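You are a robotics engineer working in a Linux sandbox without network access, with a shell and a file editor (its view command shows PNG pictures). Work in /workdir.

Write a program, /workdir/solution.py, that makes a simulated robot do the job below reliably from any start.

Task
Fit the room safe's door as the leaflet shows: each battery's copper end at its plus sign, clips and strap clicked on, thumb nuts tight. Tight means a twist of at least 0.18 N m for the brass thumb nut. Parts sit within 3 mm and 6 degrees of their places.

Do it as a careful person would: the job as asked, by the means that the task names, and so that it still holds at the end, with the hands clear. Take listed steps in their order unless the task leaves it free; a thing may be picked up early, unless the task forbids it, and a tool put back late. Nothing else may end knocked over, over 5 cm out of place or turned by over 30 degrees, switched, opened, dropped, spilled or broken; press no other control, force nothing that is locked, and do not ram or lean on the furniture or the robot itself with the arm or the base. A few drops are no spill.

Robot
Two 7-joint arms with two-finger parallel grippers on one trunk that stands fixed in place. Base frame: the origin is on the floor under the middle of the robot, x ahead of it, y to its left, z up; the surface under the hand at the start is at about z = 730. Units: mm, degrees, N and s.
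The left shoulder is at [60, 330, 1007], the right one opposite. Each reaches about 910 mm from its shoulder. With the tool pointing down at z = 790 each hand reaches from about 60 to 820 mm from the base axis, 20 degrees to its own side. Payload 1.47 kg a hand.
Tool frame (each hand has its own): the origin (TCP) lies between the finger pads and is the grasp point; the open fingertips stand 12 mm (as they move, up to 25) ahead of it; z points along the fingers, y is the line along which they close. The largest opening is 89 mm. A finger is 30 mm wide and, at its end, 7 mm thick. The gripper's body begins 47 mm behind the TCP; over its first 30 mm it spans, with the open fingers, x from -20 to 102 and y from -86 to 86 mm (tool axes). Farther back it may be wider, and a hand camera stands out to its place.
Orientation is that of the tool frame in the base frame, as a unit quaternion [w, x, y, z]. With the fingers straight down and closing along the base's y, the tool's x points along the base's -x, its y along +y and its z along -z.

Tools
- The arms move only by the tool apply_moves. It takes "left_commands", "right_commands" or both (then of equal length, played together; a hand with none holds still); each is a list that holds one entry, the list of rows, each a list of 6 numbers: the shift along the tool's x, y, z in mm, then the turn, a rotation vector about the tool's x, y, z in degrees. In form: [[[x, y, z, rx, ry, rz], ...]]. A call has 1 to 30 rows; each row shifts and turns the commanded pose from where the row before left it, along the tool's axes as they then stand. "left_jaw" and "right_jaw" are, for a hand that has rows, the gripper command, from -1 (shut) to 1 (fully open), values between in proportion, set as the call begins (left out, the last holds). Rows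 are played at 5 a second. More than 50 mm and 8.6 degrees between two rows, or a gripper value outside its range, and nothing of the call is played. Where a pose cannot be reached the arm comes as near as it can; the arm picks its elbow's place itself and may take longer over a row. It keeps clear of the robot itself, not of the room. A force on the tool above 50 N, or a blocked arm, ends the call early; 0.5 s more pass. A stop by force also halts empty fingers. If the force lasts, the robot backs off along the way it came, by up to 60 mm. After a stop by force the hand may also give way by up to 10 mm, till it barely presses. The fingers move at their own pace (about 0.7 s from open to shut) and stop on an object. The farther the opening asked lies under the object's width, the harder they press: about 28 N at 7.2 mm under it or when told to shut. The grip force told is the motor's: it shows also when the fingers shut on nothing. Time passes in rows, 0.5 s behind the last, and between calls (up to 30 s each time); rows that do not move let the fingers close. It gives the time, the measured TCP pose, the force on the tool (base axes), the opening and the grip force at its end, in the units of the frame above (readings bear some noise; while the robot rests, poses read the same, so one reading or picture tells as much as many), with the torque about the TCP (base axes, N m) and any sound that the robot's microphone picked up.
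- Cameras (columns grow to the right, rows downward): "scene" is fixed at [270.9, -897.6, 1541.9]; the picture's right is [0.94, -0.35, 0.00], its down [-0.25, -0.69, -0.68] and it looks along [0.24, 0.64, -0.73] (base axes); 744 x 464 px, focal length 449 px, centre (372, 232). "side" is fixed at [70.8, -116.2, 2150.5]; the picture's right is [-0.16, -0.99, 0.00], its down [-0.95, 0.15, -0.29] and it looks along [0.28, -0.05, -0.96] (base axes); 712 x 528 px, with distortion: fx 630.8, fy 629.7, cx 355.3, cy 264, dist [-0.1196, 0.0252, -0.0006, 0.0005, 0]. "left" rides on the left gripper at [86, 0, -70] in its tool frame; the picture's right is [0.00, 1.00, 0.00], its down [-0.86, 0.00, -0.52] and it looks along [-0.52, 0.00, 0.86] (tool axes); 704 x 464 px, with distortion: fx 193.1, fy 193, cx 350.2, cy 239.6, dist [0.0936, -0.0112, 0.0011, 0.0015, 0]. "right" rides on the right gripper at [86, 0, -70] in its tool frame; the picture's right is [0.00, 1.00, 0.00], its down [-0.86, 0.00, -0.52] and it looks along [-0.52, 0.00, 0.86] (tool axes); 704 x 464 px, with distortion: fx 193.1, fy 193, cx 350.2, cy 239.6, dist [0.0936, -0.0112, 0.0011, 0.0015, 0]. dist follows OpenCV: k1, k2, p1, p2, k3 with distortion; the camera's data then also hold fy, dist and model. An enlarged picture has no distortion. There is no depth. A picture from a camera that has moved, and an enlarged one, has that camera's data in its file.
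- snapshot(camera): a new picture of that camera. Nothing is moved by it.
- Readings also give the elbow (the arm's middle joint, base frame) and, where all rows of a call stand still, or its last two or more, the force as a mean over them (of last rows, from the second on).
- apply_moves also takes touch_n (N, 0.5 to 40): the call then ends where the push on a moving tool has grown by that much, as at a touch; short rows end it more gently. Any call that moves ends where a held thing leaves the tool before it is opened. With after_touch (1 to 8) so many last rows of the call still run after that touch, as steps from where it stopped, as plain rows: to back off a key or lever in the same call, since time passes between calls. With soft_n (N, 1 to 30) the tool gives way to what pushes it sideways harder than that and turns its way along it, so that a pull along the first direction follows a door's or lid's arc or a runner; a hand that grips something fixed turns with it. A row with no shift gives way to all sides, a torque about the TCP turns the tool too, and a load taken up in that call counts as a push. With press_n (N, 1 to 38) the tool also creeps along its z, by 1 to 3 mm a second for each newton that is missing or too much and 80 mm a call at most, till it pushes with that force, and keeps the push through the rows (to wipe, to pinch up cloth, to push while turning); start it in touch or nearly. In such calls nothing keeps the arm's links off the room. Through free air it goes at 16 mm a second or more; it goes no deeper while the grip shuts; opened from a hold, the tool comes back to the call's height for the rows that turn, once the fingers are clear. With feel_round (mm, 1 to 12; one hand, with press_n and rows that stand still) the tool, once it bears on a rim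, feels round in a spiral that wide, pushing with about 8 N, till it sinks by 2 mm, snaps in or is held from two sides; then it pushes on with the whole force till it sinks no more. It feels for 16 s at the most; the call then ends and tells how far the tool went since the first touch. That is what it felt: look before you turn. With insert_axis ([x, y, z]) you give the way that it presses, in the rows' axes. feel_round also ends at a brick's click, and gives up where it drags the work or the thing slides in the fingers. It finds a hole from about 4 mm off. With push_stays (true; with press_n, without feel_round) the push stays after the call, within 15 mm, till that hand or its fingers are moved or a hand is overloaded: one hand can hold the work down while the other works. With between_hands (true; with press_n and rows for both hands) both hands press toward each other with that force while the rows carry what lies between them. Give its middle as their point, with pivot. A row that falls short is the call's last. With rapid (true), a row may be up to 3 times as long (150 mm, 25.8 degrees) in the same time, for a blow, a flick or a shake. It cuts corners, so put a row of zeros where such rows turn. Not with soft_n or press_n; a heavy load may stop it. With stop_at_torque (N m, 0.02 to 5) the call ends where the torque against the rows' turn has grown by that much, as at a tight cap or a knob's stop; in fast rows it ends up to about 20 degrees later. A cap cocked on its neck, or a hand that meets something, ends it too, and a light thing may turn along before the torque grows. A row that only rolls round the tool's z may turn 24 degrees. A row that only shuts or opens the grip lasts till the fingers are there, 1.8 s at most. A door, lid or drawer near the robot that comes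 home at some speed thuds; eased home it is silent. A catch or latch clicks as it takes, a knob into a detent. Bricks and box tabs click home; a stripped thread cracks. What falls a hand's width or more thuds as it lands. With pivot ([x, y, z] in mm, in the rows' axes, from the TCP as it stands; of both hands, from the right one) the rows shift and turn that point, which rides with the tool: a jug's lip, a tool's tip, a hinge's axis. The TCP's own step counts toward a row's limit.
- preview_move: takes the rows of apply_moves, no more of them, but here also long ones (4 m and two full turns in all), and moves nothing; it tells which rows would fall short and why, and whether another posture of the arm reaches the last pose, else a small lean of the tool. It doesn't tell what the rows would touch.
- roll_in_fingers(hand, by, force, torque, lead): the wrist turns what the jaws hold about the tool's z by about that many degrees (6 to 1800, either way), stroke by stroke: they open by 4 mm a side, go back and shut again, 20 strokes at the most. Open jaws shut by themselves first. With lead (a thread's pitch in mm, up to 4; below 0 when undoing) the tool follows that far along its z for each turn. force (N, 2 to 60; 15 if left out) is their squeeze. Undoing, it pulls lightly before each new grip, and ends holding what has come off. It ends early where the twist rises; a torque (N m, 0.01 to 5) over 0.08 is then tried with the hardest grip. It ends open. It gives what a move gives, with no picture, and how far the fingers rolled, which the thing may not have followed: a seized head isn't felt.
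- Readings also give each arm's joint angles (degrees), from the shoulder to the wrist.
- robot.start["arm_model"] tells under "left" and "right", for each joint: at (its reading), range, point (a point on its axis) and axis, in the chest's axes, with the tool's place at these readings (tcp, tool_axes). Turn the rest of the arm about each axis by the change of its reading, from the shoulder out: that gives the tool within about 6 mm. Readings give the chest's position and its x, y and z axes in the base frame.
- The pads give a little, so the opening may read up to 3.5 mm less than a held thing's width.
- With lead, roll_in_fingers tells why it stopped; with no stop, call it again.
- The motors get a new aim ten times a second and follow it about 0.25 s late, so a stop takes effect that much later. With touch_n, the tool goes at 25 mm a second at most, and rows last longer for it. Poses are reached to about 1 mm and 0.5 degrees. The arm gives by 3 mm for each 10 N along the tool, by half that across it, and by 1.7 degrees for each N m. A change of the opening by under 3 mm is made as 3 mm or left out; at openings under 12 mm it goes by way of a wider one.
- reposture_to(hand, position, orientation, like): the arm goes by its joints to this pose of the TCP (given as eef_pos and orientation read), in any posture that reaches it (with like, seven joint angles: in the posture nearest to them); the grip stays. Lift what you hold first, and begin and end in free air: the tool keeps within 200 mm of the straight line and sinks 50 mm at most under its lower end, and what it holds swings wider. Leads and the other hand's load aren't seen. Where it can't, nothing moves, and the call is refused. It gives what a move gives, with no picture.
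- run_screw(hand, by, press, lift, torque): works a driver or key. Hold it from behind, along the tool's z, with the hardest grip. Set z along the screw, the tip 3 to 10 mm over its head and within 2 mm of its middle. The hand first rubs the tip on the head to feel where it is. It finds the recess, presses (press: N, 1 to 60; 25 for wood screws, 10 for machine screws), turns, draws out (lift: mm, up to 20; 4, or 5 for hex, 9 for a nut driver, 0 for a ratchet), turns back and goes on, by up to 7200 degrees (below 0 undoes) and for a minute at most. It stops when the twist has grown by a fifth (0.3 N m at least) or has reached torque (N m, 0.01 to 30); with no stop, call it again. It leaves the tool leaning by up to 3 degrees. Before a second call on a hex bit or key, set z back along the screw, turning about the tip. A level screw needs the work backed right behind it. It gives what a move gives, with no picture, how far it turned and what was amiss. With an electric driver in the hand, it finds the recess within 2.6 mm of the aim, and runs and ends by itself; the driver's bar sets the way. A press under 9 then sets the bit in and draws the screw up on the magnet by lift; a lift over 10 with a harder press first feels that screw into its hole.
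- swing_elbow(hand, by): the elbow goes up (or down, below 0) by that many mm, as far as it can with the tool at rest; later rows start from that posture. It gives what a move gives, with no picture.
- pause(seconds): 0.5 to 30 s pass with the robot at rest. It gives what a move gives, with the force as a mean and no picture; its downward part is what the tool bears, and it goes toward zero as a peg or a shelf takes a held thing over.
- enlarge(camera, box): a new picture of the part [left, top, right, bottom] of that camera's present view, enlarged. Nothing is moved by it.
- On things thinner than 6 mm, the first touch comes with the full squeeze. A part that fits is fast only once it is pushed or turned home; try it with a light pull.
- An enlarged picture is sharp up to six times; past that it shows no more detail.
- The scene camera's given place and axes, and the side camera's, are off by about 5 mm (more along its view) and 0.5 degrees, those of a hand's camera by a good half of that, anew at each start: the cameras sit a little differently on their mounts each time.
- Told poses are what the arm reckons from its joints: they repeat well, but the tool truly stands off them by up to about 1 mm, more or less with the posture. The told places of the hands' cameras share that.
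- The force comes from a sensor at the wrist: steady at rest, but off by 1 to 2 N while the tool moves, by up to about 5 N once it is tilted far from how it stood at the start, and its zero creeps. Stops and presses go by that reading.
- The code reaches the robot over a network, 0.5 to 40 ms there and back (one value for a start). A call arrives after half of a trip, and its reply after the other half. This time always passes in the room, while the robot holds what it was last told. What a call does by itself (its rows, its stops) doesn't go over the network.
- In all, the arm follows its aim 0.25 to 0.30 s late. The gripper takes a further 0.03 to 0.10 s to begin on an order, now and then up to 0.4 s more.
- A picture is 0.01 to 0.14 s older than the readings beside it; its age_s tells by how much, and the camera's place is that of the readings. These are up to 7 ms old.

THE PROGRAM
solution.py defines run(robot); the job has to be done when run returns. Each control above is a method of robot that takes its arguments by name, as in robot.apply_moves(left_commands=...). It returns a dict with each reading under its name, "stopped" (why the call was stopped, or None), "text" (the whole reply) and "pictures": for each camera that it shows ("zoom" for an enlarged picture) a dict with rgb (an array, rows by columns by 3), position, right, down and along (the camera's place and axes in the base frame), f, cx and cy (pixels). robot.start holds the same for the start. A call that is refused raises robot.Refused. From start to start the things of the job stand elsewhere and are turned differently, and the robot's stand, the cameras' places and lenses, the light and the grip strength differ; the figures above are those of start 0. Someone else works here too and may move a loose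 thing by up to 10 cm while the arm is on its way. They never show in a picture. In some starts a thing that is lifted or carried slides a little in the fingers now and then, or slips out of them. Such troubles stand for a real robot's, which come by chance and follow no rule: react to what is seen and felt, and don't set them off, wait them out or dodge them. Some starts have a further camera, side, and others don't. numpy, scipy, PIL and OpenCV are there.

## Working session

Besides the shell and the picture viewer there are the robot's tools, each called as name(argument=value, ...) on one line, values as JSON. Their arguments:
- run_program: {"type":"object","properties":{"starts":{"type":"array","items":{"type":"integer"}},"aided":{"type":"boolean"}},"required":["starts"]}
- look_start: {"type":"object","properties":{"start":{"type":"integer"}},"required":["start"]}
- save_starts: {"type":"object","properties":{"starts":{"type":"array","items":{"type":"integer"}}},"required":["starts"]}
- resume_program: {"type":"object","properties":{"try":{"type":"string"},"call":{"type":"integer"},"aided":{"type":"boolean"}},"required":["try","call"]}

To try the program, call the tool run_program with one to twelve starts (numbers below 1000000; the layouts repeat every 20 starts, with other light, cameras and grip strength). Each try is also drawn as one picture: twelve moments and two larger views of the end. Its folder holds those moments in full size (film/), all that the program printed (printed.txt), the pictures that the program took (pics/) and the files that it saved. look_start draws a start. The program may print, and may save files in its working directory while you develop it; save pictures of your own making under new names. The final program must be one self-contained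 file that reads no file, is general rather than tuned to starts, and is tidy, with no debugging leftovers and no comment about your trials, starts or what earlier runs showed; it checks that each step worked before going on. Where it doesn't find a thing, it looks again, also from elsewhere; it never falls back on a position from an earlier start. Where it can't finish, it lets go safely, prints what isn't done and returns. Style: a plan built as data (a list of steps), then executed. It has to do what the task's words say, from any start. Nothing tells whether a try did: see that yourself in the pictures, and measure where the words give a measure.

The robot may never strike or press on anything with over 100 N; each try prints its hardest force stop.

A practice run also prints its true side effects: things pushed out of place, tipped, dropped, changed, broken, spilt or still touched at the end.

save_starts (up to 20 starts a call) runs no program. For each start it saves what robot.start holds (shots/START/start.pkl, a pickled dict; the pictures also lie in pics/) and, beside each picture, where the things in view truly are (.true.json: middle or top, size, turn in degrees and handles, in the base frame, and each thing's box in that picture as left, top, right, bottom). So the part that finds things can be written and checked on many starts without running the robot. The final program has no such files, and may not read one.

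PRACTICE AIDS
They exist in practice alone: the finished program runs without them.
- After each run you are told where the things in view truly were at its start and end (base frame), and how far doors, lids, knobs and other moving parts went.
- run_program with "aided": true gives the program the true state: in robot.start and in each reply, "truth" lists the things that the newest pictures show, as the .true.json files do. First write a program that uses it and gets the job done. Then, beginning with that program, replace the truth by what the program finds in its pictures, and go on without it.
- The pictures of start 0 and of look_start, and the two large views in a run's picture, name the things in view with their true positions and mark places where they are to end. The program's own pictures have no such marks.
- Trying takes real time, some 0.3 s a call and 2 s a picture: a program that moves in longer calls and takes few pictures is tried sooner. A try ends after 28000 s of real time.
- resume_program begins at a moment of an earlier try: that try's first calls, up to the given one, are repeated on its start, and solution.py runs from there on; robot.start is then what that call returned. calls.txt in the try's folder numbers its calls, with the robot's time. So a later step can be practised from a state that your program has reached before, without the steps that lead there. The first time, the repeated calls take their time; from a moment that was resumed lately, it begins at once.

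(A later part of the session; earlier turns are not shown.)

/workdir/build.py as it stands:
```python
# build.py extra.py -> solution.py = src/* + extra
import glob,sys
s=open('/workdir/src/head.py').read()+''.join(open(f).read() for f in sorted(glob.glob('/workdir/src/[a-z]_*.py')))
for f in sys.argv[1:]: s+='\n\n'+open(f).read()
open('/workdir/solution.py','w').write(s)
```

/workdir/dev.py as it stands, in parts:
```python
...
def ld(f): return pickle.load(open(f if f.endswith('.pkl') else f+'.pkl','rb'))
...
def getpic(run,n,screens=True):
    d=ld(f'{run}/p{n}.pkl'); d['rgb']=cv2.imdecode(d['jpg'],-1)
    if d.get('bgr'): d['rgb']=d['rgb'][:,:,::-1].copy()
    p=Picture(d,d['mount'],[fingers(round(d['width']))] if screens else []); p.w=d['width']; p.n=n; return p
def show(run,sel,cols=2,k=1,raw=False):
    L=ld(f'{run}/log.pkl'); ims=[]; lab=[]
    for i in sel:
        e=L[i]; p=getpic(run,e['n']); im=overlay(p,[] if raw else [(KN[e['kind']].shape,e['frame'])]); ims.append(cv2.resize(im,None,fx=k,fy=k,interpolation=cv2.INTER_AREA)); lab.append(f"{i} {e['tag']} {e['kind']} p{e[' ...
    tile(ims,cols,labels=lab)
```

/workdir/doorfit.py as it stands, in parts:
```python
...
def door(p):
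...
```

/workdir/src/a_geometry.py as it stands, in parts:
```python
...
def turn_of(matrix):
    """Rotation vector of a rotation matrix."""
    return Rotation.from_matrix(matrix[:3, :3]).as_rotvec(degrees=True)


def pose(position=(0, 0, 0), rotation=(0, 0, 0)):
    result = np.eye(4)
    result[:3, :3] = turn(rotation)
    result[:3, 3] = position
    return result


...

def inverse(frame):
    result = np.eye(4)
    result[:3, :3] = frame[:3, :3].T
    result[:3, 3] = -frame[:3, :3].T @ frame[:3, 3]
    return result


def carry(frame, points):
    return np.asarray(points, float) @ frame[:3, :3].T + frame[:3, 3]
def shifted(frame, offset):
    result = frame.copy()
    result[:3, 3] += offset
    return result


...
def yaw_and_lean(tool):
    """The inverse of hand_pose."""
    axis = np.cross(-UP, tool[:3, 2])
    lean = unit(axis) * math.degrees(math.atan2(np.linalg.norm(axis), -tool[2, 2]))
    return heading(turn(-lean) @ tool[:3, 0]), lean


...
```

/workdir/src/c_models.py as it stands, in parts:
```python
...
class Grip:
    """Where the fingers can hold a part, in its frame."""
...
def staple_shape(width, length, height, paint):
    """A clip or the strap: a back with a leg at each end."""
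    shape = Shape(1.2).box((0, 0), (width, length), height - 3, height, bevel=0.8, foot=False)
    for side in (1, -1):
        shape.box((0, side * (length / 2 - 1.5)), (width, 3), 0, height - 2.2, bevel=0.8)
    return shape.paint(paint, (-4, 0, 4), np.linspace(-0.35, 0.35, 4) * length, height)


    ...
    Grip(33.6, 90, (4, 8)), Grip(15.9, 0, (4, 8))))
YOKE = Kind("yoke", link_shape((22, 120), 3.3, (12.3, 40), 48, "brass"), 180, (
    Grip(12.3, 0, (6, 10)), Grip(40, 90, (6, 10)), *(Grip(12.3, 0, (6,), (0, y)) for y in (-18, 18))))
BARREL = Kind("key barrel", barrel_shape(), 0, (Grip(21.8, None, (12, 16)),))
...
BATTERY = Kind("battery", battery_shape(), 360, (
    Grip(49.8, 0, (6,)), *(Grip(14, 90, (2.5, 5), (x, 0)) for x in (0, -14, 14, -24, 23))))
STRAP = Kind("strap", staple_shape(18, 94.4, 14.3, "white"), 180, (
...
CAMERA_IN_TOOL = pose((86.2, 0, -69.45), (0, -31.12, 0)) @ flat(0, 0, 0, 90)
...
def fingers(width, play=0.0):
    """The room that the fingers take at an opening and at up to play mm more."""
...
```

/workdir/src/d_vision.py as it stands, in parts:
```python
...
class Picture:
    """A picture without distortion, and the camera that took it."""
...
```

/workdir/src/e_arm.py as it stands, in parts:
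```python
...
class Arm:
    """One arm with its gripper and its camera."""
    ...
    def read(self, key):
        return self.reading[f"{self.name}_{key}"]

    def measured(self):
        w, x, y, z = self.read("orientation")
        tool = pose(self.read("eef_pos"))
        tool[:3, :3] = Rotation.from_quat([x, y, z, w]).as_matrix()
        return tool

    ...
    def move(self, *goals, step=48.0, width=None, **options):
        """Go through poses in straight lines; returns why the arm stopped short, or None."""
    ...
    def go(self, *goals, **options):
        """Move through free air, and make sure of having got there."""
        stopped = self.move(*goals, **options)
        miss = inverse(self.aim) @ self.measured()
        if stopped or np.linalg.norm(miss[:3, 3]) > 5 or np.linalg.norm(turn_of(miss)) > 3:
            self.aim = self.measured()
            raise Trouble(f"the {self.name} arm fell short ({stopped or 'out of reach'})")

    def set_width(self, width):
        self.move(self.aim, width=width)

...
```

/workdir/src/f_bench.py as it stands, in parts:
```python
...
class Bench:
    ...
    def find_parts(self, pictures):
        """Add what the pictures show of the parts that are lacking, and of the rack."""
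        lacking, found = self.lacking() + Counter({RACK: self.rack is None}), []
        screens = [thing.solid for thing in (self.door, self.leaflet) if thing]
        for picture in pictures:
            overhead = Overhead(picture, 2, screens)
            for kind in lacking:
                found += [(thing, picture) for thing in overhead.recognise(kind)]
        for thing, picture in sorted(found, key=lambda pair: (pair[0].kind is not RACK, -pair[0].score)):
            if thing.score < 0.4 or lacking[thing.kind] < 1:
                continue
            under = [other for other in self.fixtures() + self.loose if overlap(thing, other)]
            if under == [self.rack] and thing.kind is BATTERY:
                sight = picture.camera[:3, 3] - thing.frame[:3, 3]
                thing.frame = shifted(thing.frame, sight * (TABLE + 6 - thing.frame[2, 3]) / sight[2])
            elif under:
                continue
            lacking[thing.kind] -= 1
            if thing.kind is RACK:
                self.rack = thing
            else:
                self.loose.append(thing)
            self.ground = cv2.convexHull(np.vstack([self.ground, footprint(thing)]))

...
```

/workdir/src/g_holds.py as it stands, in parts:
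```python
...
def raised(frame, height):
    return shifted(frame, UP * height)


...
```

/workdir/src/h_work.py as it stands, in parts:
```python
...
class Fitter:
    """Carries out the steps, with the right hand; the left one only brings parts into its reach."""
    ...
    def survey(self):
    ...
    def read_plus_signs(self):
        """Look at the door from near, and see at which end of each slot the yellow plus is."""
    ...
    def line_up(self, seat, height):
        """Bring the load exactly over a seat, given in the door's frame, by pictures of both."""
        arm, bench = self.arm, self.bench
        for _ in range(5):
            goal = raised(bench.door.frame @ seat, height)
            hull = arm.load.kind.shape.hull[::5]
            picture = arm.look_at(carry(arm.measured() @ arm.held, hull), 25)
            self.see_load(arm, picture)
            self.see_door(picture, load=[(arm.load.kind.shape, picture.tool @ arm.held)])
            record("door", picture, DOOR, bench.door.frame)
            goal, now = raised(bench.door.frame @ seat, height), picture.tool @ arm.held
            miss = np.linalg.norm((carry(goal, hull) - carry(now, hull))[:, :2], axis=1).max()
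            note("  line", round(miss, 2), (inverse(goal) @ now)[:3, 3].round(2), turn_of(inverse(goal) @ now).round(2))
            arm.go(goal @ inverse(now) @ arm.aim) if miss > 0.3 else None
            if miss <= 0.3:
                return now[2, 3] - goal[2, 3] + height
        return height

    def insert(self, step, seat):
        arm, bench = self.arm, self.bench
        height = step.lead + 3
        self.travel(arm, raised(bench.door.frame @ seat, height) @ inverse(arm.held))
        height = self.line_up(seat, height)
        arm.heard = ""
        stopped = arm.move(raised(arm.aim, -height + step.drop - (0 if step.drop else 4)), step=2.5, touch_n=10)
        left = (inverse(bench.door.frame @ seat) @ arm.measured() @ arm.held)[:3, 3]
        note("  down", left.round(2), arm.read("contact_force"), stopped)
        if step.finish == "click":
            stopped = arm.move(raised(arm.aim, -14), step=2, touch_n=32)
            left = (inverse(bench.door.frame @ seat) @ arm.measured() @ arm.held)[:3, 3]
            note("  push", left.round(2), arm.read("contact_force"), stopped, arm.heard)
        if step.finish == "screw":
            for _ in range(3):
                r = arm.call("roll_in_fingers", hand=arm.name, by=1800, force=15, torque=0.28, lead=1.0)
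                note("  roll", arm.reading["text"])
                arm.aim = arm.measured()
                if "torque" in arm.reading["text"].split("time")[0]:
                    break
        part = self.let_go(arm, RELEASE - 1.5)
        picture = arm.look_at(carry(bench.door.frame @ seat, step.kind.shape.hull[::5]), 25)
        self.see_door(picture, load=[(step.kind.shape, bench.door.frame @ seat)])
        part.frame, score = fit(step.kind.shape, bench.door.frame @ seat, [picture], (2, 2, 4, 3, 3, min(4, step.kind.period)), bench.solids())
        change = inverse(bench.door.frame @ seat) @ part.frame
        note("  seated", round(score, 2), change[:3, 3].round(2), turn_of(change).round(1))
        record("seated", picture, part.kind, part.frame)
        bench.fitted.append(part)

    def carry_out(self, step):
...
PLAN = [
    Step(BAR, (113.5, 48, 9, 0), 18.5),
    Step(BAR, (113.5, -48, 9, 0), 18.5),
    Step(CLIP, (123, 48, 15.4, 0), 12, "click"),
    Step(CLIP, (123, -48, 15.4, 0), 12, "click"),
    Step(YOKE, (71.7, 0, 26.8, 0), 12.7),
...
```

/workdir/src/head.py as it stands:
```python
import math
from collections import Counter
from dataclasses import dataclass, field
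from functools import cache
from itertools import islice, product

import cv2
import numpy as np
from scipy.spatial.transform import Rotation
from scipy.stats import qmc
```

View /workdir/tmp/m.png

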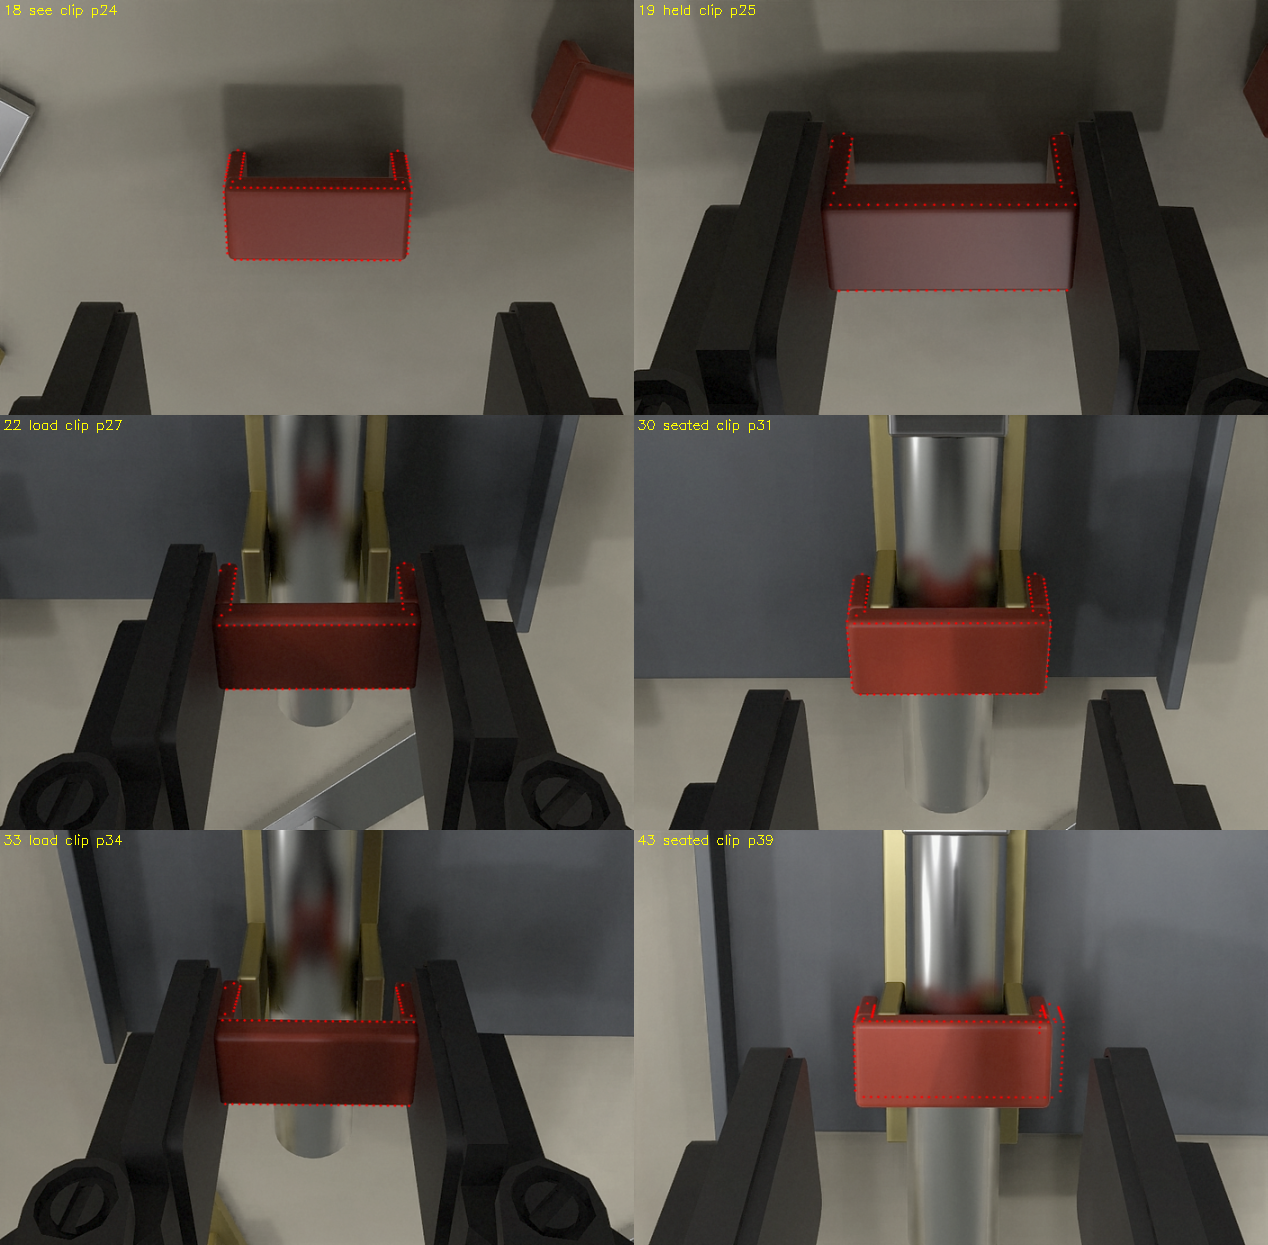

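```bash
cd /workdir && cat > solution.py <<'EOF'
def run(robot):
    print(robot.start['text'])
    r=robot.pause(seconds=1); print(r['text'])
    r=robot.snapshot(camera='right')
    r=robot.swing_elbow(hand='right',by=100); print(r['text'])
EOF
python -c "
from dev import *
show('runs/009_start14',[44,45],2,0.9)"; cat partfit.py dimfit.py | head -90
```

```text
from dimfit import *
def teeth(n,root,tip,wr,wt):
    pts=[]
    for i in range(n):
        a=360*i/n
        for r,d in ((root,-wr),(tip,-wt),(tip,wt),(root,wr)): pts.append(bearing(a+d*360/n)[:2]*r)
    return pts
def bar(p):
    p=NS(p); s=Shape(1.5)
    s.box((p.x0+p.hl/2,0),(p.hl,p.hw),0,p.hz,bevel=.5); s.rod((p.px,0),p.pr,p.hz,p.pz,bevel=.7,foot=False)
    s.rod((0,0),p.r,p.x0+p.hl,p.x1,bevel=1.,frame=pose((0,0,p.az),(0,90,0)),foot=False); return s
def clip(p):
    p=NS(p); s=Shape(1)
    s.box((0,0),(p.w,p.l),p.h-p.t,p.h,bevel=.8)
    for k in (1,-1): s.box((0,k*(p.l-p.lt)/2),(p.w,p.lt),0,p.h-p.t+.8,bevel=.8)
    return s
def plate(p):
    p=NS(p); s=Shape(1.5)
    s.box((0,0),(p.w,p.l),0,p.t,bevel=.3); s.box((0,0),(p.rw,p.rl),p.t,p.h,bevel=.8,foot=False)
    for k in (1,-1): s.circle((0,k*p.hy),p.hr,p.t)
    return s
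def barrel(p):
    p=NS(p); s=Shape(1)
    s.rod((0,0),p.r,0,p.z1,bevel=.5); s.rod((0,0),p.R,p.z1,p.h,bevel=.8); s.circle((0,0),p.r1,p.h); s.circle((0,0),p.r2,p.h); return s
def nut(p):
    p=NS(p); s=Shape(1)
    s.rod((0,0),p.r,0,p.h,bevel=.3); s.circle((0,0),p.hr,p.h); return s
def gear(n):
  def f(p):
    p=NS(p); s=Shape(1)
    s.rod((0,0),p.root,0,p.t,weight=0); s.outline(teeth(n,p.root,p.tip,p.wr/10,p.wt/10),p.t); s.rod((0,0),p.r,p.t,p.h,bevel=.3,foot=False); s.circle((0,0),p.hr,p.h); return s
  return f
def motor(p):
    p=NS(p); s=Shape(1.2); A=pose((0,0,p.az),(0,90,0))
    s.box(((p.x0+p.x1)/2,0),(p.x1-p.x0,p.w),0,p.h,bevel=p.b); s.outline([(p.cx,-8),(p.cx,8)],p.h)
    s.rod((0,0),p.sr,p.x1,p.w0,frame=A,foot=False); s.rod((0,0),p.wr,p.w0,p.w1,frame=A,weight=.3); return s
def board(p):
    p=NS(p); s=Shape(1.2)
    s.box((0,0),(p.l,p.w),0,p.t); s.box((p.rx,p.ry),(p.rl,p.rw),p.t,p.h,bevel=.6); s.rod((p.cx,p.cy),p.cr,p.t,p.cz,bevel=.5)
    s.box((p.qx,p.qy),(p.q,p.q),p.t,p.qz)
    for k in (1,-1): s.circle((k*p.hx,k*p.hy),p.hr,p.t)
    return s
def batt(p):
    p=NS(p); s=Shape(1); A=pose((0,0,p.r),(0,90,0))
    s.rod((0,0),p.r,p.x0,p.x1,bevel=.4,frame=A); s.band(p.r,p.bx,A); s.rod((0,0),p.nr,p.x1,p.x2,bevel=.3,frame=A,foot=False,weight=.5); return s
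def strap(p):
    p=NS(p); s=Shape(1.5)
    s.box((0,0),(p.w,p.l),p.h-p.t,p.h,bevel=.8)
    for k in (1,-1): s.box((0,k*(p.l-p.lt)/2),(p.w,p.lt),0,p.h-p.t+.8,bevel=.8)
    return s
PARTS={
'bar':(bar,dict(x0=-54,hl=24,hw=18,hz=18,px=-42,pr=3,pz=31,r=8,x1=54,az=9),(434,-426,65),['x0']),
'clip':(clip,dict(w=16,l=34,h=15,t=3,lt=3),(436,-540,1),[]),
'yoke':(plate,dict(w=22,l=120,t=3,rw=12,rl=40,h=17,hy=48,hr=3.8),(809,-483,-15),[]),
'bridge':(plate,dict(w=24,l=168,t=3,rw=12,rl=60,h=17,hy=72,hr=3.8),(587,-561,67),[]),
'barrel':(barrel,dict(r=10,R=11,z1=22,h=26,r1=6,r2=3.8),(452,-67,0),[]),
'nut':(nut,dict(r=13,h=10,hr=3.3),(498,-462,0),[]),
'sgear':(gear(15),dict(root=11,tip=13.5,wr=3,wt=1.5,t=11,r=6.5,h=17,hr=3.3),(510,1,5),[]),
'lgear':(gear(30),dict(root=22,tip=24.5,wr=3,wt=1.5,t=11,r=6.5,h=17,hr=3.3),(415,87,-26),[]),
'motor':(motor,dict(x0=-39,x1=-3,w=24,h=20,b=3,cx=-35,az=10,sr=1.2,w0=14,w1=39,wr=4),(435,175,-50),['x0','b']),
'board':(board,dict(l=58,w=44,t=2,rx=0,ry=0,rl=19,rw=15,h=18,cx=-19,cy=12,cr=6,cz=10,qx=19,qy=-12,q=11,qz=4,hx=22,hy=15,hr=2.7),(524,225,68),[]),
'batt':(batt,dict(r=7,x0=-25,x1=24,bx=9,nr=2.5,x2=25),(508,101,-3),['x0']),
'strap':(strap,dict(w=18,l=95,h=14,t=3,lt=3),(722,232,35),[]),
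}
if __name__=='__main__':
    MR=ld('tmp/door2.pkl')[2]
    ims=[]
    for n,(b,par,(x,y,a),fix) in PARTS.items():
        D=[ld(f) for f in sorted(glob.glob(f'runs/006_start0/{n}[0-9].pkl'))]
        p=Picture(D[0],MR if D[0]['hand']=='right' else np.eye(4))
        ims.append(cv2.resize(overlay(p,[(b(par),flat(x,y,730,a))]),None,fx=.65,fy=.65,interpolation=cv2.INTER_AREA))
    tile(ims,4,'tmp/m2.png')
from dev import *
def raw(shape,eye):
    core, tangent, first, second = (shape.edges[:, i:i + 3] for i in (0, 3, 6, 9))
    view = unit(eye - core)
    sees = np.c_[(first * view).sum(1), (second * view).sum(1)]
    middle, side = first + second, unit(np.cross(tangent, view))
    curved = ~middle.any(1); crease = sees.min(1) > 0.05
    side[(side * middle).sum(1) < 0] *= -1
    points = core + np.where(crease[:, None], unit(middle), side) * shape.edges[:, 12:13]
    weight = shape.edges[:, 13] * np.where(crease, np.clip(1.3 - shape.edges[:, 12], 0, 1), 1)
    return points,tangent,weight,curved | (sees.max(1) > 0.15)
def finger_screen(d):
    w=d['width']; s=Shape(9)
    tip=float(np.interp(w,[26,34,46,60,89],[25.3,24.5,23.4,21.1,12.1]))
    for k in (1,-1):
        s.box((0,k*(w/2+3.5)),(32,8),-60,tip+1,weight=0); s.box((0,k*(w/2+10)),(20,12),-60,tip-7,weight=0); s.box((0,k*(w/2+20)),(34,36),-60,tip-33,weight=0)
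    return [(s,d['tool'])]
def dimfit(build,par,free,D,frame,mount,spreads,fit_mount=False,pose_sd=(5,5,.01,.01,.01,3),cam_sd=(.3,.05),par_sd=3,pics=None):
```

resume_program(try="009_start14", call=109)

```text
start 14: the program ran to its end; ended at 145 s after 3 calls; force stops 0; side effects: safe yoke is still touched; picture: runs/010_start14/film.png
truly, at the start (base frame, mm): safe door middle [464.0, -267.0, 750.0], turned -91.0 degrees; locking bar middle [309.0, -513.0, 745.0], turned -107.0 degrees; locking bar middle [533.0, -698.0, 745.0], turned -30.0 degrees; yoke middle [382.0, -521.0, 738.0], turned 15.0 degrees; large gear middle [313.0, -183.0, 738.0], turned -46.0 degrees; small gear middle [348.0, 185.0, 738.0], turned 86.0 degrees; worm motor middle [347.0, 125.0, 740.0], turned 30.0 degrees; circuit board middle [502.0, 194.0, 739.0], turned -50.0 degrees; key barrel middle [566.0, -64.0, 743.0], turned 178.0 degrees; double-a battery middle [385.0, 19.0, 743.0], turned -92.0 degrees; double-a battery middle [437.0, -65.0, 737.0], turned -158.0 degrees; double-a battery middle [492.0, 69.0, 737.0], turned 0.0 degrees; double-a battery middle [624.0, 20.0, 737.0], turned 118.0 degrees; gear bridge middle [492.0, -539.0, 738.0], turned 137.0 degrees; guide clip middle [427.0, -718.0, 737.0], turned -24.0 degrees; guide clip middle [418.0, -658.0, 737.0], turned -10.0 degrees
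truly, at the end (base frame, mm): safe door middle [464.0, -268.0, 750.0], turned -91.0 degrees; locking bar middle [510.0, -389.0, 754.0], turned -91.0 degrees; locking bar middle [414.0, -387.0, 754.0], turned -91.0 degrees; yoke middle [476.0, -346.0, 778.0], turned 89.0 degrees; large gear middle [313.0, -183.0, 738.0], turned -46.0 degrees; small gear middle [348.0, 185.0, 738.0], turned 86.0 degrees; worm motor middle [347.0, 125.0, 740.0], turned 30.0 degrees; circuit board middle [502.0, 194.0, 739.0], turned -50.0 degrees; key barrel middle [566.0, -64.0, 743.0], turned 178.0 degrees; double-a battery middle [385.0, 19.0, 743.0], turned -92.0 degrees; double-a battery middle [437.0, -65.0, 737.0], turned -158.0 degrees; double-a battery middle [492.0, 69.0, 737.0], turned 0.0 degrees; double-a battery middle [624.0, 20.0, 737.0], turned 118.0 degrees; gear bridge middle [492.0, -539.0, 738.0], turned 137.0 degrees; guide clip middle [414.0, -396.0, 755.0], turned 89.0 degrees; guide clip middle [510.0, -398.0, 755.0], turned 89.0 degrees
time: 142.7
left_eef_pos: [359.9, 479.6, 1076.9]
left_orientation: [0.0, 0.976, 0.216, 0.002]
left_contact_force: [-0.2, 0.0, -0.1]
left_wrist_torque: [-0.01, -0.03, 0.0]
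left_width: 88.8
left_grip_force: 0.2
left_joint angles: [11.8, -32.8, -28.1, 124.7, -14.7, 84.9, 13.8]
left_elbow: [-51.9, 379.1, 1278.0]
right_eef_pos: [476.0, -345.7, 798.9]
right_orientation: [0.003, 1.0, -0.01, 0.003]
right_contact_force: [-1.9, -1.0, 34.7]
right_wrist_torque: [0.04, 0.6, -0.02]
right_width: 14.0
right_grip_force: 23.5
right_joint angles: [-12.4, 7.3, 10.1, 140.1, -3.0, 32.5, 1.2]
right_elbow: [148.0, -340.3, 1290.9]
right joints allow a turn about the tool's z of: [180.0, -220.0]
chest position: [-0.6, 0.3, 1007.0]
chest axes: [[1.0, 0.0, 0.0005], [0.0, 1.0, -0.0004], [-0.0005, 0.0004, 1.0]]
time: 144.2
left_eef_pos: [360.0, 479.4, 1076.9]
left_orientation: [0.001, 0.976, 0.216, 0.001]
left_contact_force: [-0.3, 0.0, -0.1]
left_mean force: [-0.28, -0.01, -0.07]
left_wrist_torque: [0.0, -0.04, -0.01]
left_width: 88.8
left_grip_force: 0.1
left_joint angles: [11.8, -32.8, -28.1, 124.7, -14.7, 84.9, 13.8]
left_elbow: [-51.9, 379.1, 1278.0]
right_eef_pos: [476.0, -345.7, 798.9]
right_orientation: [0.003, 1.0, -0.01, 0.003]
right_contact_force: [-1.8, -0.6, 35.5]
right_mean force: [-1.79, -0.8, 35.48]
right_wrist_torque: [0.02, 0.58, -0.01]
right_width: 14.0
right_grip_force: 23.5
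right_joint angles: [-12.4, 7.3, 10.1, 140.1, -3.0, 32.4, 1.3]
right_elbow: [148.7, -340.1, 1290.9]
chest position: [-0.6, 0.3, 1007.0]
chest axes: [[1.0, 0.0, 0.0006], [0.0, 1.0, -0.0004], [-0.0006, 0.0004, 1.0]]
time: 145.1
left_eef_pos: [360.0, 479.4, 1076.9]
left_orientation: [0.001, 0.976, 0.216, 0.001]
left_contact_force: [-0.2, 0.0, -0.1]
left_wrist_torque: [-0.01, -0.03, -0.01]
left_width: 88.8
left_grip_force: 0.0
left_joint angles: [11.8, -32.8, -28.1, 124.7, -14.7, 84.9, 13.8]
left_elbow: [-51.9, 379.1, 1278.0]
right_eef_pos: [476.0, -345.7, 798.9]
right_orientation: [0.003, 1.0, -0.01, 0.003]
right_contact_force: [-1.9, -0.8, 35.5]
right_wrist_torque: [0.05, 0.54, -0.01]
right_width: 14.0
right_grip_force: 23.7
right_joint angles: [-12.4, 7.3, 10.1, 140.1, -3.0, 32.4, 1.3]
right_elbow: [148.7, -340.1, 1290.9]
right hand out of reach, approached as far as the arm can: row 1
chest position: [-0.6, 0.3, 1007.0]
chest axes: [[1.0, 0.0, 0.0006], [0.0, 1.0, -0.0004], [-0.0006, 0.0004, 1.0]]
```

View /workdir/tmp/m.png

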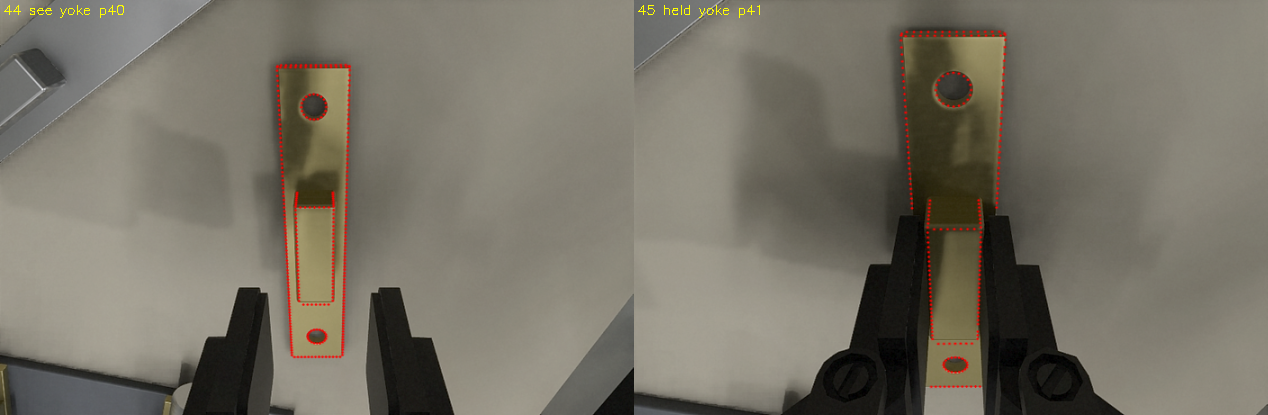

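```bash
cd /workdir && ls runs/009_start14 | head -20; python -c "
from dev import *
L=ld('runs/009_start14/log.pkl')
for i in (21,29,34,42,43,44,45):
    e=L[i]; print(e['tag'],e['frame'][:3,3],turn_of(e['frame']), (e['camera']@inverse(CAMERA_IN_TOOL))[:3,3], yaw_and_lean(e['camera']@inverse(CAMERA_IN_TOOL)))
for n in (40,41):
    p=getpic('runs/009_start14',n); print(p.tool[:3,3],yaw_and_lean(p.tool))
"; sed -n '85,110p' runs/009_start14/calls.txt | tr '\n' ';'
```

```text
calls.txt
film
film.png
log.pkl
p1.pkl
p10.pkl
p11.pkl
p12.pkl
p13.pkl
p14.pkl
p15.pkl
p16.pkl
p17.pkl
p18.pkl
p19.pkl
p2.pkl
p20.pkl
p21.pkl
p22.pkl
p23.pkl
door [ 464.23 -273.29  729.01] [ -0.03   0.12 -90.84] [ 511.48 -397.3   788.46] (89.3267950130238, array([-0.14, -0.17,  0.  ]))
door [ 464.65 -273.31  729.24] [  0.06   0.1  -90.96] [ 510.72 -396.17  789.16] (88.43593730797363, array([-2.91, -0.19,  0.  ]))
door [ 463.34 -273.26  728.82] [  0.05   0.14 -90.79] [ 415.25 -397.86  784.18] (89.3432449221209, array([ 0.3 ,  0.28, -0.  ]))
door [ 464.26 -274.31  728.05] [  0.01   0.21 -90.75] [ 413.9  -403.86  782.14] (89.82897506031809, array([15.26,  0.18, -0.  ]))
seated [ 415.71 -399.42  742.84] [  0.65   1.18 -90.82] [ 414.45 -404.28  809.65] (89.67190239980617, array([15.25, -0.16,  0.  ]))
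see [ 381.71 -520.    729.58] [-0.03  0.01 15.56] [ 379.89 -520.34  809.98] (-74.76528771352288, array([-0.08,  0.13,  0.  ]))
held [ 381.6  -519.88  729.31] [-0.06 -0.04 15.49] [ 380.79 -518.18  759.26] (-74.72711232523955, array([-0.1 ,  0.16,  0.  ]))
[ 381.15 -523.14  810.89] (-74.76360524734066, array([-0.09,  0.17,  0.  ]))
[ 382.05 -520.98  760.17] (-74.72543471927233, array([-0.11,  0.2 ,  0.  ]))
85 115.7 s apply_moves;86 115.7 s enlarge;87 119.8 s apply_moves;88 119.8 s enlarge;89 120.8 s apply_moves;90 120.8 s enlarge;91 121.6 s apply_moves;92 121.7 s enlarge;93 122.5 s apply_moves;94 122.5 s enlarge;95 123.4 s apply_moves;96 123.4 s enlarge;97 124.2 s apply_moves;98 126.0 s apply_moves;99 128.0 s apply_moves;100 129.8 s apply_moves;101 130.8 s apply_moves;102 130.8 s enlarge;103 136.1 s apply_moves;104 136.1 s enlarge;105 136.9 s apply_moves;106 138.7 s apply_moves;107 139.6 s apply_moves;108 139.7 s enlarge;109 142.7 s apply_moves;
```

```bash
cd /workdir && python - <<'EOF'
import re
def sub(f,a,b,n=1):
    s=open(f).read(); assert a in s,(f,a); open(f,'w').write(s.replace(a,b) if n==0 else s.replace(a,b,n))
sub('src/a_geometry.py','''def inverse(frame):
    result = np.eye(4)
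    result[:3, :3] = frame[:3, :3].T
    result[:3, 3] = -frame[:3, :3].T @ frame[:3, 3]
    return result


''','')
sub('src/head.py','import numpy as np\n','import numpy as np\nfrom numpy.linalg import inv as inverse\n')
sub('src/c_models.py','height - 3, height, bevel=0.8, foot=False)','height - 4, height, bevel=0.8)')
sub('src/c_models.py','(12.3, 40)','(14, 40)')
sub('src/c_models.py','Grip(12.3,','Grip(14,',0)
sub('src/h_work.py','15.4, 0), 12,','17.5, 0), 10,',0)
sub('src/h_work.py','height = step.lead + 3','height = step.lead + 5')
sub('src/h_work.py','for _ in range(5):\n            goal','for k in range(1, 4):\n            goal')
sub('src/h_work.py','''            arm.go(goal @ inverse(now) @ arm.aim) if miss > 0.3 else None
            if miss <= 0.3:
                return now[2, 3] - goal[2, 3] + height
''','''            fix = inverse(arm.aim) @ goal @ inverse(now) @ arm.aim
            arm.go(arm.aim @ pose(fix[:3, 3] / k, turn_of(fix) / k))
''')
sub('src/h_work.py','''            stopped = arm.move(raised(arm.aim, -14), step=2, touch_n=32)
            left = (inverse(bench.door.frame @ seat) @ arm.measured() @ arm.held)[:3, 3]
            note("  push", left.round(2), arm.read("contact_force"), stopped, arm.heard)
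''','''            for force in (12, 15, 18, 21, 24, 28):
                if "snap" in arm.heard or "click" in arm.heard.lower(): break
                stopped = arm.move(raised(arm.aim, -14), step=1, touch_n=force)
                left = (inverse(bench.door.frame @ seat) @ arm.measured() @ arm.held)[:3, 3]
                note("  push", force, left.round(2), arm.read("contact_force"), bool(stopped), [l for l in arm.heard.split("\\n") if "heard" in l])
''')
sub('src/h_work.py','''arm.read("contact_force"), stopped)
        if step.finish == "click"''','''arm.read("contact_force"), bool(stopped), [l for l in arm.heard.split("\\n") if "heard" in l])
        if step.finish == "click"''')
sub('src/h_work.py','''note("  roll", arm.reading["text"])''','''note("  roll", [l for l in arm.reading["text"].split("\\n") if not l.startswith(("left_", "chest"))], list(arm.reading))''')
sub('src/h_work.py','''                if "torque" in arm.reading["text"].split("time")[0]:
                    break
''','')
sub('src/h_work.py','''            for _ in range(3):
                r = arm.call''','''            for _ in range(2):
                r = arm.call''')
sub('src/f_bench.py','thing.score < 0.4 or lacking','thing.score < 0.3 or lacking')
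EOF
cat > x_dev.py <<'EOF'
import pickle, traceback, time
LOG=[]; NPIC=[0]
def note(*w): print(*w)
def record(tag,picture,kind,frame):
    LOG.append(dict(tag=tag,n=picture.n,kind=kind.name,frame=frame.copy(),camera=picture.camera,width=picture.w))
    pickle.dump(LOG,open('log.pkl','wb'))
_look=Arm.look
def look(self,box=Arm.CLEAR_VIEW):
    data=self.robot.enlarge(camera=self.name, box=[int(side) for side in box])["pictures"]["zoom"]
    p=Picture(data, self.mount, [fingers(round(self.read("width")))]); NPIC[0]+=1; p.n=NPIC[0]; p.w=self.read('width')
    d={k:v for k,v in data.items() if k!='rgb'}; d.update(mount=self.mount,width=p.w,hand=self.name,aim=self.aim,jpg=cv2.imencode('.png',data['rgb'])[1]); pickle.dump(d,open(f'p{p.n}.pkl','wb'))
    return p
Arm.look=look
def run(robot):
    np.set_printoptions(precision=2,suppress=True,linewidth=200)
    f=Fitter(robot,PLAN); f.survey(); f.read_plus_signs()
    for i,s in enumerate(PLAN):
        for attempt in range(2):
            print('STEP',i,s.kind.name,f.arm.reading['time'],NPIC[0])
            try: f.carry_out(s); break
            except Exception as e:
                print('FAILED',repr(e),traceback.format_exc()[-600:])
                for a in f.arms.values():
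                    a.load=None; a.aim=a.measured()
                    if a.aim[2,3]<900:
                        a.set_width(a.read('width')+8); a.move(raised(a.aim,80))
                        a.move(shifted(raised(a.aim,100),(-50,0,0)))
                f.bench.loose=[]
                try: f.survey()
                except Exception as e: print('SURVEY FAILED',repr(e)); return
    print('\n'*1500)
EOF
python build.py x_dev.py
```

```text
(no output)
```

run_program(starts=[14,13,5,2])

```text
start 14: the program ran to its end; ended at 682 s after 386 calls; force stops 0; side effects: none; picture: runs/011_start14/film.png
truly, at the start (base frame, mm): safe door middle [464.0, -267.0, 750.0], turned -91.0 degrees; locking bar middle [309.0, -513.0, 745.0], turned -107.0 degrees; locking bar middle [533.0, -698.0, 745.0], turned -30.0 degrees; yoke middle [382.0, -521.0, 738.0], turned 15.0 degrees; large gear middle [313.0, -183.0, 738.0], turned -46.0 degrees; small gear middle [348.0, 185.0, 738.0], turned 86.0 degrees; worm motor middle [347.0, 125.0, 740.0], turned 30.0 degrees; circuit board middle [502.0, 194.0, 739.0], turned -50.0 degrees; key barrel middle [566.0, -64.0, 743.0], turned 178.0 degrees; double-a battery middle [385.0, 19.0, 743.0], turned -92.0 degrees; double-a battery middle [437.0, -65.0, 737.0], turned -158.0 degrees; double-a battery middle [492.0, 69.0, 737.0], turned 0.0 degrees; double-a battery middle [624.0, 20.0, 737.0], turned 118.0 degrees; gear bridge middle [492.0, -539.0, 738.0], turned 137.0 degrees; guide clip middle [427.0, -718.0, 737.0], turned -24.0 degrees; guide clip middle [418.0, -658.0, 737.0], turned -10.0 degrees
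truly, at the end (base frame, mm): safe door middle [464.0, -268.0, 750.0], turned -91.0 degrees; locking bar middle [510.0, -389.0, 754.0], turned -91.0 degrees; locking bar middle [414.0, -386.0, 754.0], turned -91.0 degrees; yoke middle [464.0, -346.0, 765.0], turned 88.0 degrees; large gear middle [467.0, -294.0, 745.0], turned -56.0 degrees; small gear middle [431.0, -293.0, 745.0], turned 26.0 degrees; worm motor middle [498.0, -265.0, 745.0], turned -91.0 degrees; circuit board middle [416.0, -238.0, 750.0], turned -91.0 degrees; key barrel middle [540.0, -221.0, 752.0], turned 142.0 degrees; double-a battery middle [478.0, -164.0, 744.0], turned 89.0 degrees; double-a battery middle [499.0, -165.0, 744.0], turned -91.0 degrees; double-a battery middle [456.0, -164.0, 744.0], turned -91.0 degrees; double-a battery middle [433.0, -163.0, 744.0], turned 89.0 degrees; gear bridge middle [465.0, -294.0, 765.0], turned 89.0 degrees; guide clip middle [414.0, -396.0, 755.0], turned 89.0 degrees; guide clip middle [510.0, -398.0, 755.0], turned 89.0 degrees
okes', 'pictures']
  roll ['time: 679.6', 'right_eef_pos: [391.1, -292.6, 789.5]', 'right_orientation: [0.007, 0.109, 0.994, 0.004]', 'right_contact_force: [0.1, -0.9, 0.2]', 'right_mean force: [0.23, -0.75, 0.41]', 'right_wrist_torque: [0.16, 0.03, -0.01]', 'right_width: 39.2', 'right_grip_force: 0.1', 'right_joint angles: [-63.8, -15.5, 75.3, 156.2, 30.9, 30.5, 176.5]', 'right_elbow: [77.1, -248.8, 1292.9]', 'fingers rolled: 900.0', 'strokes: 6'] ['stopped', 'text', 'time', 'left_eef_pos', 'left_orientation', 'left_contact_force', 'left_mean force', 'left_wrist_torque', 'left_width', 'left_grip_force', 'left_joint angles', 'left_elbow', 'right_eef_pos', 'right_orientation', 'right_contact_force', 'right_mean force',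 'right_wrist_torque', 'right_width', 'right_grip_force', 'right_joint angles', 'right_elbow', 'chest position', 'chest axes', 'fingers rolled', 'strokes', 'pictures']
  door 0.79 [ 0.03  1.06 -0.1 ] [0.  0.  0.1] 729.21
  seated 0.73 [-0.03  0.28  1.36] [-0.2 -0.1 -0. ]

start 13: the program ran to its end; ended at 787 s after 427 calls; force stops 0; side effects: none; picture: runs/011_start13/film.png
truly, at the start (base frame, mm): safe door middle [508.0, -244.0, 750.0], turned -170.0 degrees; locking bar middle [365.0, -443.0, 745.0], turned 49.0 degrees; locking bar middle [418.0, -661.0, 745.0], turned 40.0 degrees; yoke middle [599.0, -609.0, 738.0], turned 135.0 degrees; large gear middle [414.0, 59.0, 738.0], turned 102.0 degrees; small gear middle [409.0, 222.0, 738.0], turned 128.0 degrees; worm motor middle [492.0, -43.0, 740.0], turned -103.0 degrees; circuit board middle [476.0, 151.0, 739.0], turned -4.0 degrees; key barrel middle [416.0, 138.0, 743.0], turned -163.0 degrees; double-a battery middle [583.0, -75.0, 737.0], turned 89.0 degrees; double-a battery middle [526.0, 59.0, 743.0], turned -88.0 degrees; double-a battery middle [716.0, 45.0, 737.0], turned -31.0 degrees; double-a battery middle [697.0, 102.0, 737.0], turned 176.0 degrees; gear bridge middle [509.0, -500.0, 738.0], turned 77.0 degrees; guide clip middle [339.0, -644.0, 737.0], turned 157.0 degrees; guide clip middle [360.0, -571.0, 737.0], turned -94.0 degrees
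truly, at the end (base frame, mm): safe door middle [508.0, -244.0, 750.0], turned -170.0 degrees; locking bar middle [400.0, -312.0, 754.0], turned -170.0 degrees; locking bar middle [382.0, -218.0, 754.0], turned -170.0 degrees; yoke middle [432.0, -257.0, 765.0], turned -170.0 degrees; large gear middle [484.0, -252.0, 745.0], turned 57.0 degrees; small gear middle [477.0, -216.0, 745.0], turned 92.0 degrees; worm motor middle [518.0, -277.0, 745.0], turned -170.0 degrees; circuit board middle [528.0, -189.0, 750.0], turned -170.0 degrees; key barrel middle [566.0, -306.0, 748.0], turned 144.0 degrees; double-a battery middle [617.0, -258.0, 744.0], turned -170.0 degrees; double-a battery middle [609.0, -214.0, 744.0], turned -170.0 degrees; double-a battery middle [612.0, -237.0, 744.0], turned 10.0 degrees; double-a battery middle [605.0, -193.0, 744.0], turned 10.0 degrees; gear bridge middle [483.0, -249.0, 765.0], turned -170.0 degrees; guide clip middle [373.0, -219.0, 755.0], turned -170.0 degrees; guide clip middle [390.0, -314.0, 755.0], turned 10.0 degrees
s', 'pictures']
  roll ['time: 785.5', 'right_eef_pos: [470.1, -177.9, 788.9]', 'right_orientation: [-0.001, -0.328, 0.945, 0.004]', 'right_contact_force: [0.3, -0.3, -0.4]', 'right_mean force: [0.3, -0.23, -0.46]', 'right_wrist_torque: [0.02, 0.03, -0.01]', 'right_width: 37.2', 'right_grip_force: 0.1', 'right_joint angles: [28.6, 12.1, -8.2, 135.5, 4.0, 32.7, 158.8]', 'right_elbow: [162.1, -283.2, 1283.0]', 'fingers rolled: 910.0', 'strokes: 6'] ['stopped', 'text', 'time', 'left_eef_pos', 'left_orientation', 'left_contact_force', 'left_mean force', 'left_wrist_torque', 'left_width', 'left_grip_force', 'left_joint angles', 'left_elbow', 'right_eef_pos', 'right_orientation', 'right_contact_force', 'right_mean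 force', 'right_wrist_torque', 'right_width', 'right_grip_force', 'right_joint angles', 'right_elbow', 'chest position', 'chest axes', 'fingers rolled', 'strokes', 'pictures']
  door 0.8 [-1.46  0.41  0.2 ] [0.01 0.02 0.18] 730.48
  seated 0.69 [-0.14 -0.28  1.24] [-0.  -0.3 -0. ]

start 5: the program ran to its end; ended at 788 s after 426 calls; force stops 0; side effects: none; picture: runs/011_start5/film.png
truly, at the start (base frame, mm): safe door middle [443.0, -283.0, 750.0], turned 106.0 degrees; locking bar middle [701.0, -540.0, 745.0], turned -20.0 degrees; locking bar middle [373.0, -558.0, 745.0], turned 73.0 degrees; yoke middle [473.0, -606.0, 738.0], turned 39.0 degrees; large gear middle [630.0, -257.0, 738.0], turned 1.0 degrees; small gear middle [735.0, 1.0, 738.0], turned -24.0 degrees; worm motor middle [397.0, 201.0, 740.0], turned -15.0 degrees; circuit board middle [546.0, 163.0, 739.0], turned -91.0 degrees; key barrel middle [421.0, -9.0, 743.0], turned 89.0 degrees; double-a battery middle [466.0, -75.0, 737.0], turned -180.0 degrees; double-a battery middle [504.0, 11.0, 743.0], turned -98.0 degrees; double-a battery middle [623.0, -117.0, 737.0], turned 13.0 degrees; double-a battery middle [633.0, 0.0, 737.0], turned -105.0 degrees; gear bridge middle [560.0, -578.0, 738.0], turned -1.0 degrees; guide clip middle [352.0, -652.0, 737.0], turned -149.0 degrees; guide clip middle [438.0, -707.0, 737.0], turned 136.0 degrees
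truly, at the end (base frame, mm): safe door middle [443.0, -283.0, 750.0], turned 106.0 degrees; locking bar middle [456.0, -155.0, 754.0], turned 106.0 degrees; locking bar middle [364.0, -182.0, 754.0], turned 106.0 degrees; yoke middle [422.0, -209.0, 765.0], turned 106.0 degrees; large gear middle [432.0, -260.0, 745.0], turned -2.0 degrees; small gear middle [468.0, -250.0, 745.0], turned -88.0 degrees; worm motor middle [412.0, -296.0, 745.0], turned 106.0 degrees; circuit board middle [499.0, -297.0, 750.0], turned 106.0 degrees; key barrel middle [383.0, -349.0, 752.0], turned 59.0 degrees; double-a battery middle [440.0, -392.0, 744.0], turned 106.0 degrees; double-a battery middle [503.0, -372.0, 749.0], turned -75.0 degrees; double-a battery middle [461.0, -387.0, 744.0], turned -74.0 degrees; double-a battery middle [633.0, 0.0, 737.0], turned -105.0 degrees; gear bridge middle [437.0, -259.0, 765.0], turned 106.0 degrees; guide clip middle [361.0, -173.0, 755.0], turned -74.0 degrees; guide clip middle [454.0, -147.0, 755.0], turned 106.0 degrees
s', 'pictures']
  roll ['time: 786.5', 'right_eef_pos: [505.4, -239.5, 791.6]', 'right_orientation: [-0.001, 0.045, 0.999, 0.007]', 'right_contact_force: [0.4, 0.1, 0.3]', 'right_mean force: [0.46, 0.05, 0.39]', 'right_wrist_torque: [0.0, 0.05, 0.01]', 'right_width: 37.2', 'right_grip_force: 0.0', 'right_joint angles: [61.9, 22.3, -50.4, 130.5, 29.4, 38.5, 175.1]', 'right_elbow: [163.1, -224.0, 1265.1]', 'fingers rolled: 940.0', 'strokes: 6'] ['stopped', 'text', 'time', 'left_eef_pos', 'left_orientation', 'left_contact_force', 'left_mean force', 'left_wrist_torque', 'left_width', 'left_grip_force', 'left_joint angles', 'left_elbow', 'right_eef_pos', 'right_orientation', 'right_contact_force', 'right_mean force', 'right_wrist_torque',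 'right_width', 'right_grip_force', 'right_joint angles', 'right_elbow', 'chest position', 'chest axes', 'fingers rolled', 'strokes', 'pictures']
  door 0.83 [-0.06 -0.87  0.36] [ 0.   -0.01 -0.02] 730.66
  seated 0.69 [-0.25  0.11  0.78] [-0.  -0.4 -0. ]

start 2: the program ran to its end; ended at 640 s after 426 calls; force stops 0; side effects: none; picture: runs/011_start2/film.png
truly, at the start (base frame, mm): safe door middle [468.0, -217.0, 750.0], turned -99.0 degrees; locking bar middle [477.0, -497.0, 745.0], turned -70.0 degrees; locking bar middle [411.0, -502.0, 745.0], turned -107.0 degrees; yoke middle [735.0, -559.0, 738.0], turned 151.0 degrees; large gear middle [368.0, 243.0, 738.0], turned 5.0 degrees; small gear middle [372.0, -8.0, 738.0], turned 152.0 degrees; worm motor middle [668.0, -118.0, 740.0], turned 82.0 degrees; circuit board middle [451.0, 211.0, 739.0], turned 13.0 degrees; key barrel middle [395.0, 86.0, 743.0], turned -55.0 degrees; double-a battery middle [561.0, 118.0, 737.0], turned -163.0 degrees; double-a battery middle [449.0, 32.0, 737.0], turned 0.0 degrees; double-a battery middle [589.0, 53.0, 743.0], turned -90.0 degrees; double-a battery middle [631.0, -35.0, 737.0], turned 8.0 degrees; gear bridge middle [537.0, -533.0, 738.0], turned -3.0 degrees; guide clip middle [339.0, -564.0, 737.0], turned -174.0 degrees; guide clip middle [449.0, -598.0, 737.0], turned 49.0 degrees
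truly, at the end (base frame, mm): safe door middle [468.0, -217.0, 750.0], turned -99.0 degrees; locking bar middle [498.0, -342.0, 754.0], turned -99.0 degrees; locking bar middle [402.0, -328.0, 754.0], turned -99.0 degrees; yoke middle [457.0, -293.0, 765.0], turned 81.0 degrees; large gear middle [468.0, -242.0, 745.0], turned -39.0 degrees; small gear middle [432.0, -237.0, 745.0], turned 115.0 degrees; worm motor middle [668.0, -118.0, 740.0], turned 82.0 degrees; circuit board middle [423.0, -181.0, 750.0], turned -98.0 degrees; key barrel middle [549.0, -180.0, 752.0], turned -85.0 degrees; double-a battery middle [451.0, -109.0, 744.0], turned 81.0 degrees; double-a battery middle [495.0, -115.0, 744.0], turned 81.0 degrees; double-a battery middle [473.0, -112.0, 744.0], turned -99.0 degrees; double-a battery middle [517.0, -119.0, 744.0], turned -99.0 degrees; gear bridge middle [465.0, -242.0, 765.0], turned 81.0 degrees; guide clip middle [401.0, -336.0, 755.0], turned -99.0 degrees; guide clip middle [496.0, -351.0, 755.0], turned 81.0 degrees
217.]), 0.83), ('battery rack', array([570.,  50.]), 0.71), ('thumb nut', array([ 629., -418.]), 0.86), ('motor', array([ 667., -120.]), 0.65)]
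STEP 17 thumb nut 599.1 139
  see thumb nut 0.72 [0.  1.1 0.1] [-0.  0.  0.]
  grip 25.2 14 15.2 0.0 [0.1, -0.1, -0.3] [-36.8, 41.8, 32.3, 101.1, -29.9, 45.9, 10.2]
FAILED Trouble("the fingers didn't close on the thumb nut") Traceback (most recent call last):
  File "solution.py", line 1513, in run
    try: f.carry_out(s); break
         ~~~~~~~~~~~^^^
  File "solution.py", line 1471, in carry_out
    self.take(arm, part, hold)
    ~~~~~~~~~^^^^^^^^^^^^^^^^^
  File "solution.py", line 1380, in take
    raise Trouble(f"the fingers didn't close on the {part.kind.name}")
<run_path>.Trouble: the fingers didn't close on the thumb nut

survey [('door', array([ 468., -222.]), 0.71), ('leaflet', array([ 702., -216.]), 0.82), ('battery rack', array([570.,  50.]), 0.71), ('thumb nut', array([ 619., -337.]), 0.9), ('motor', array([ 667., -120.]), 0.64)]
```

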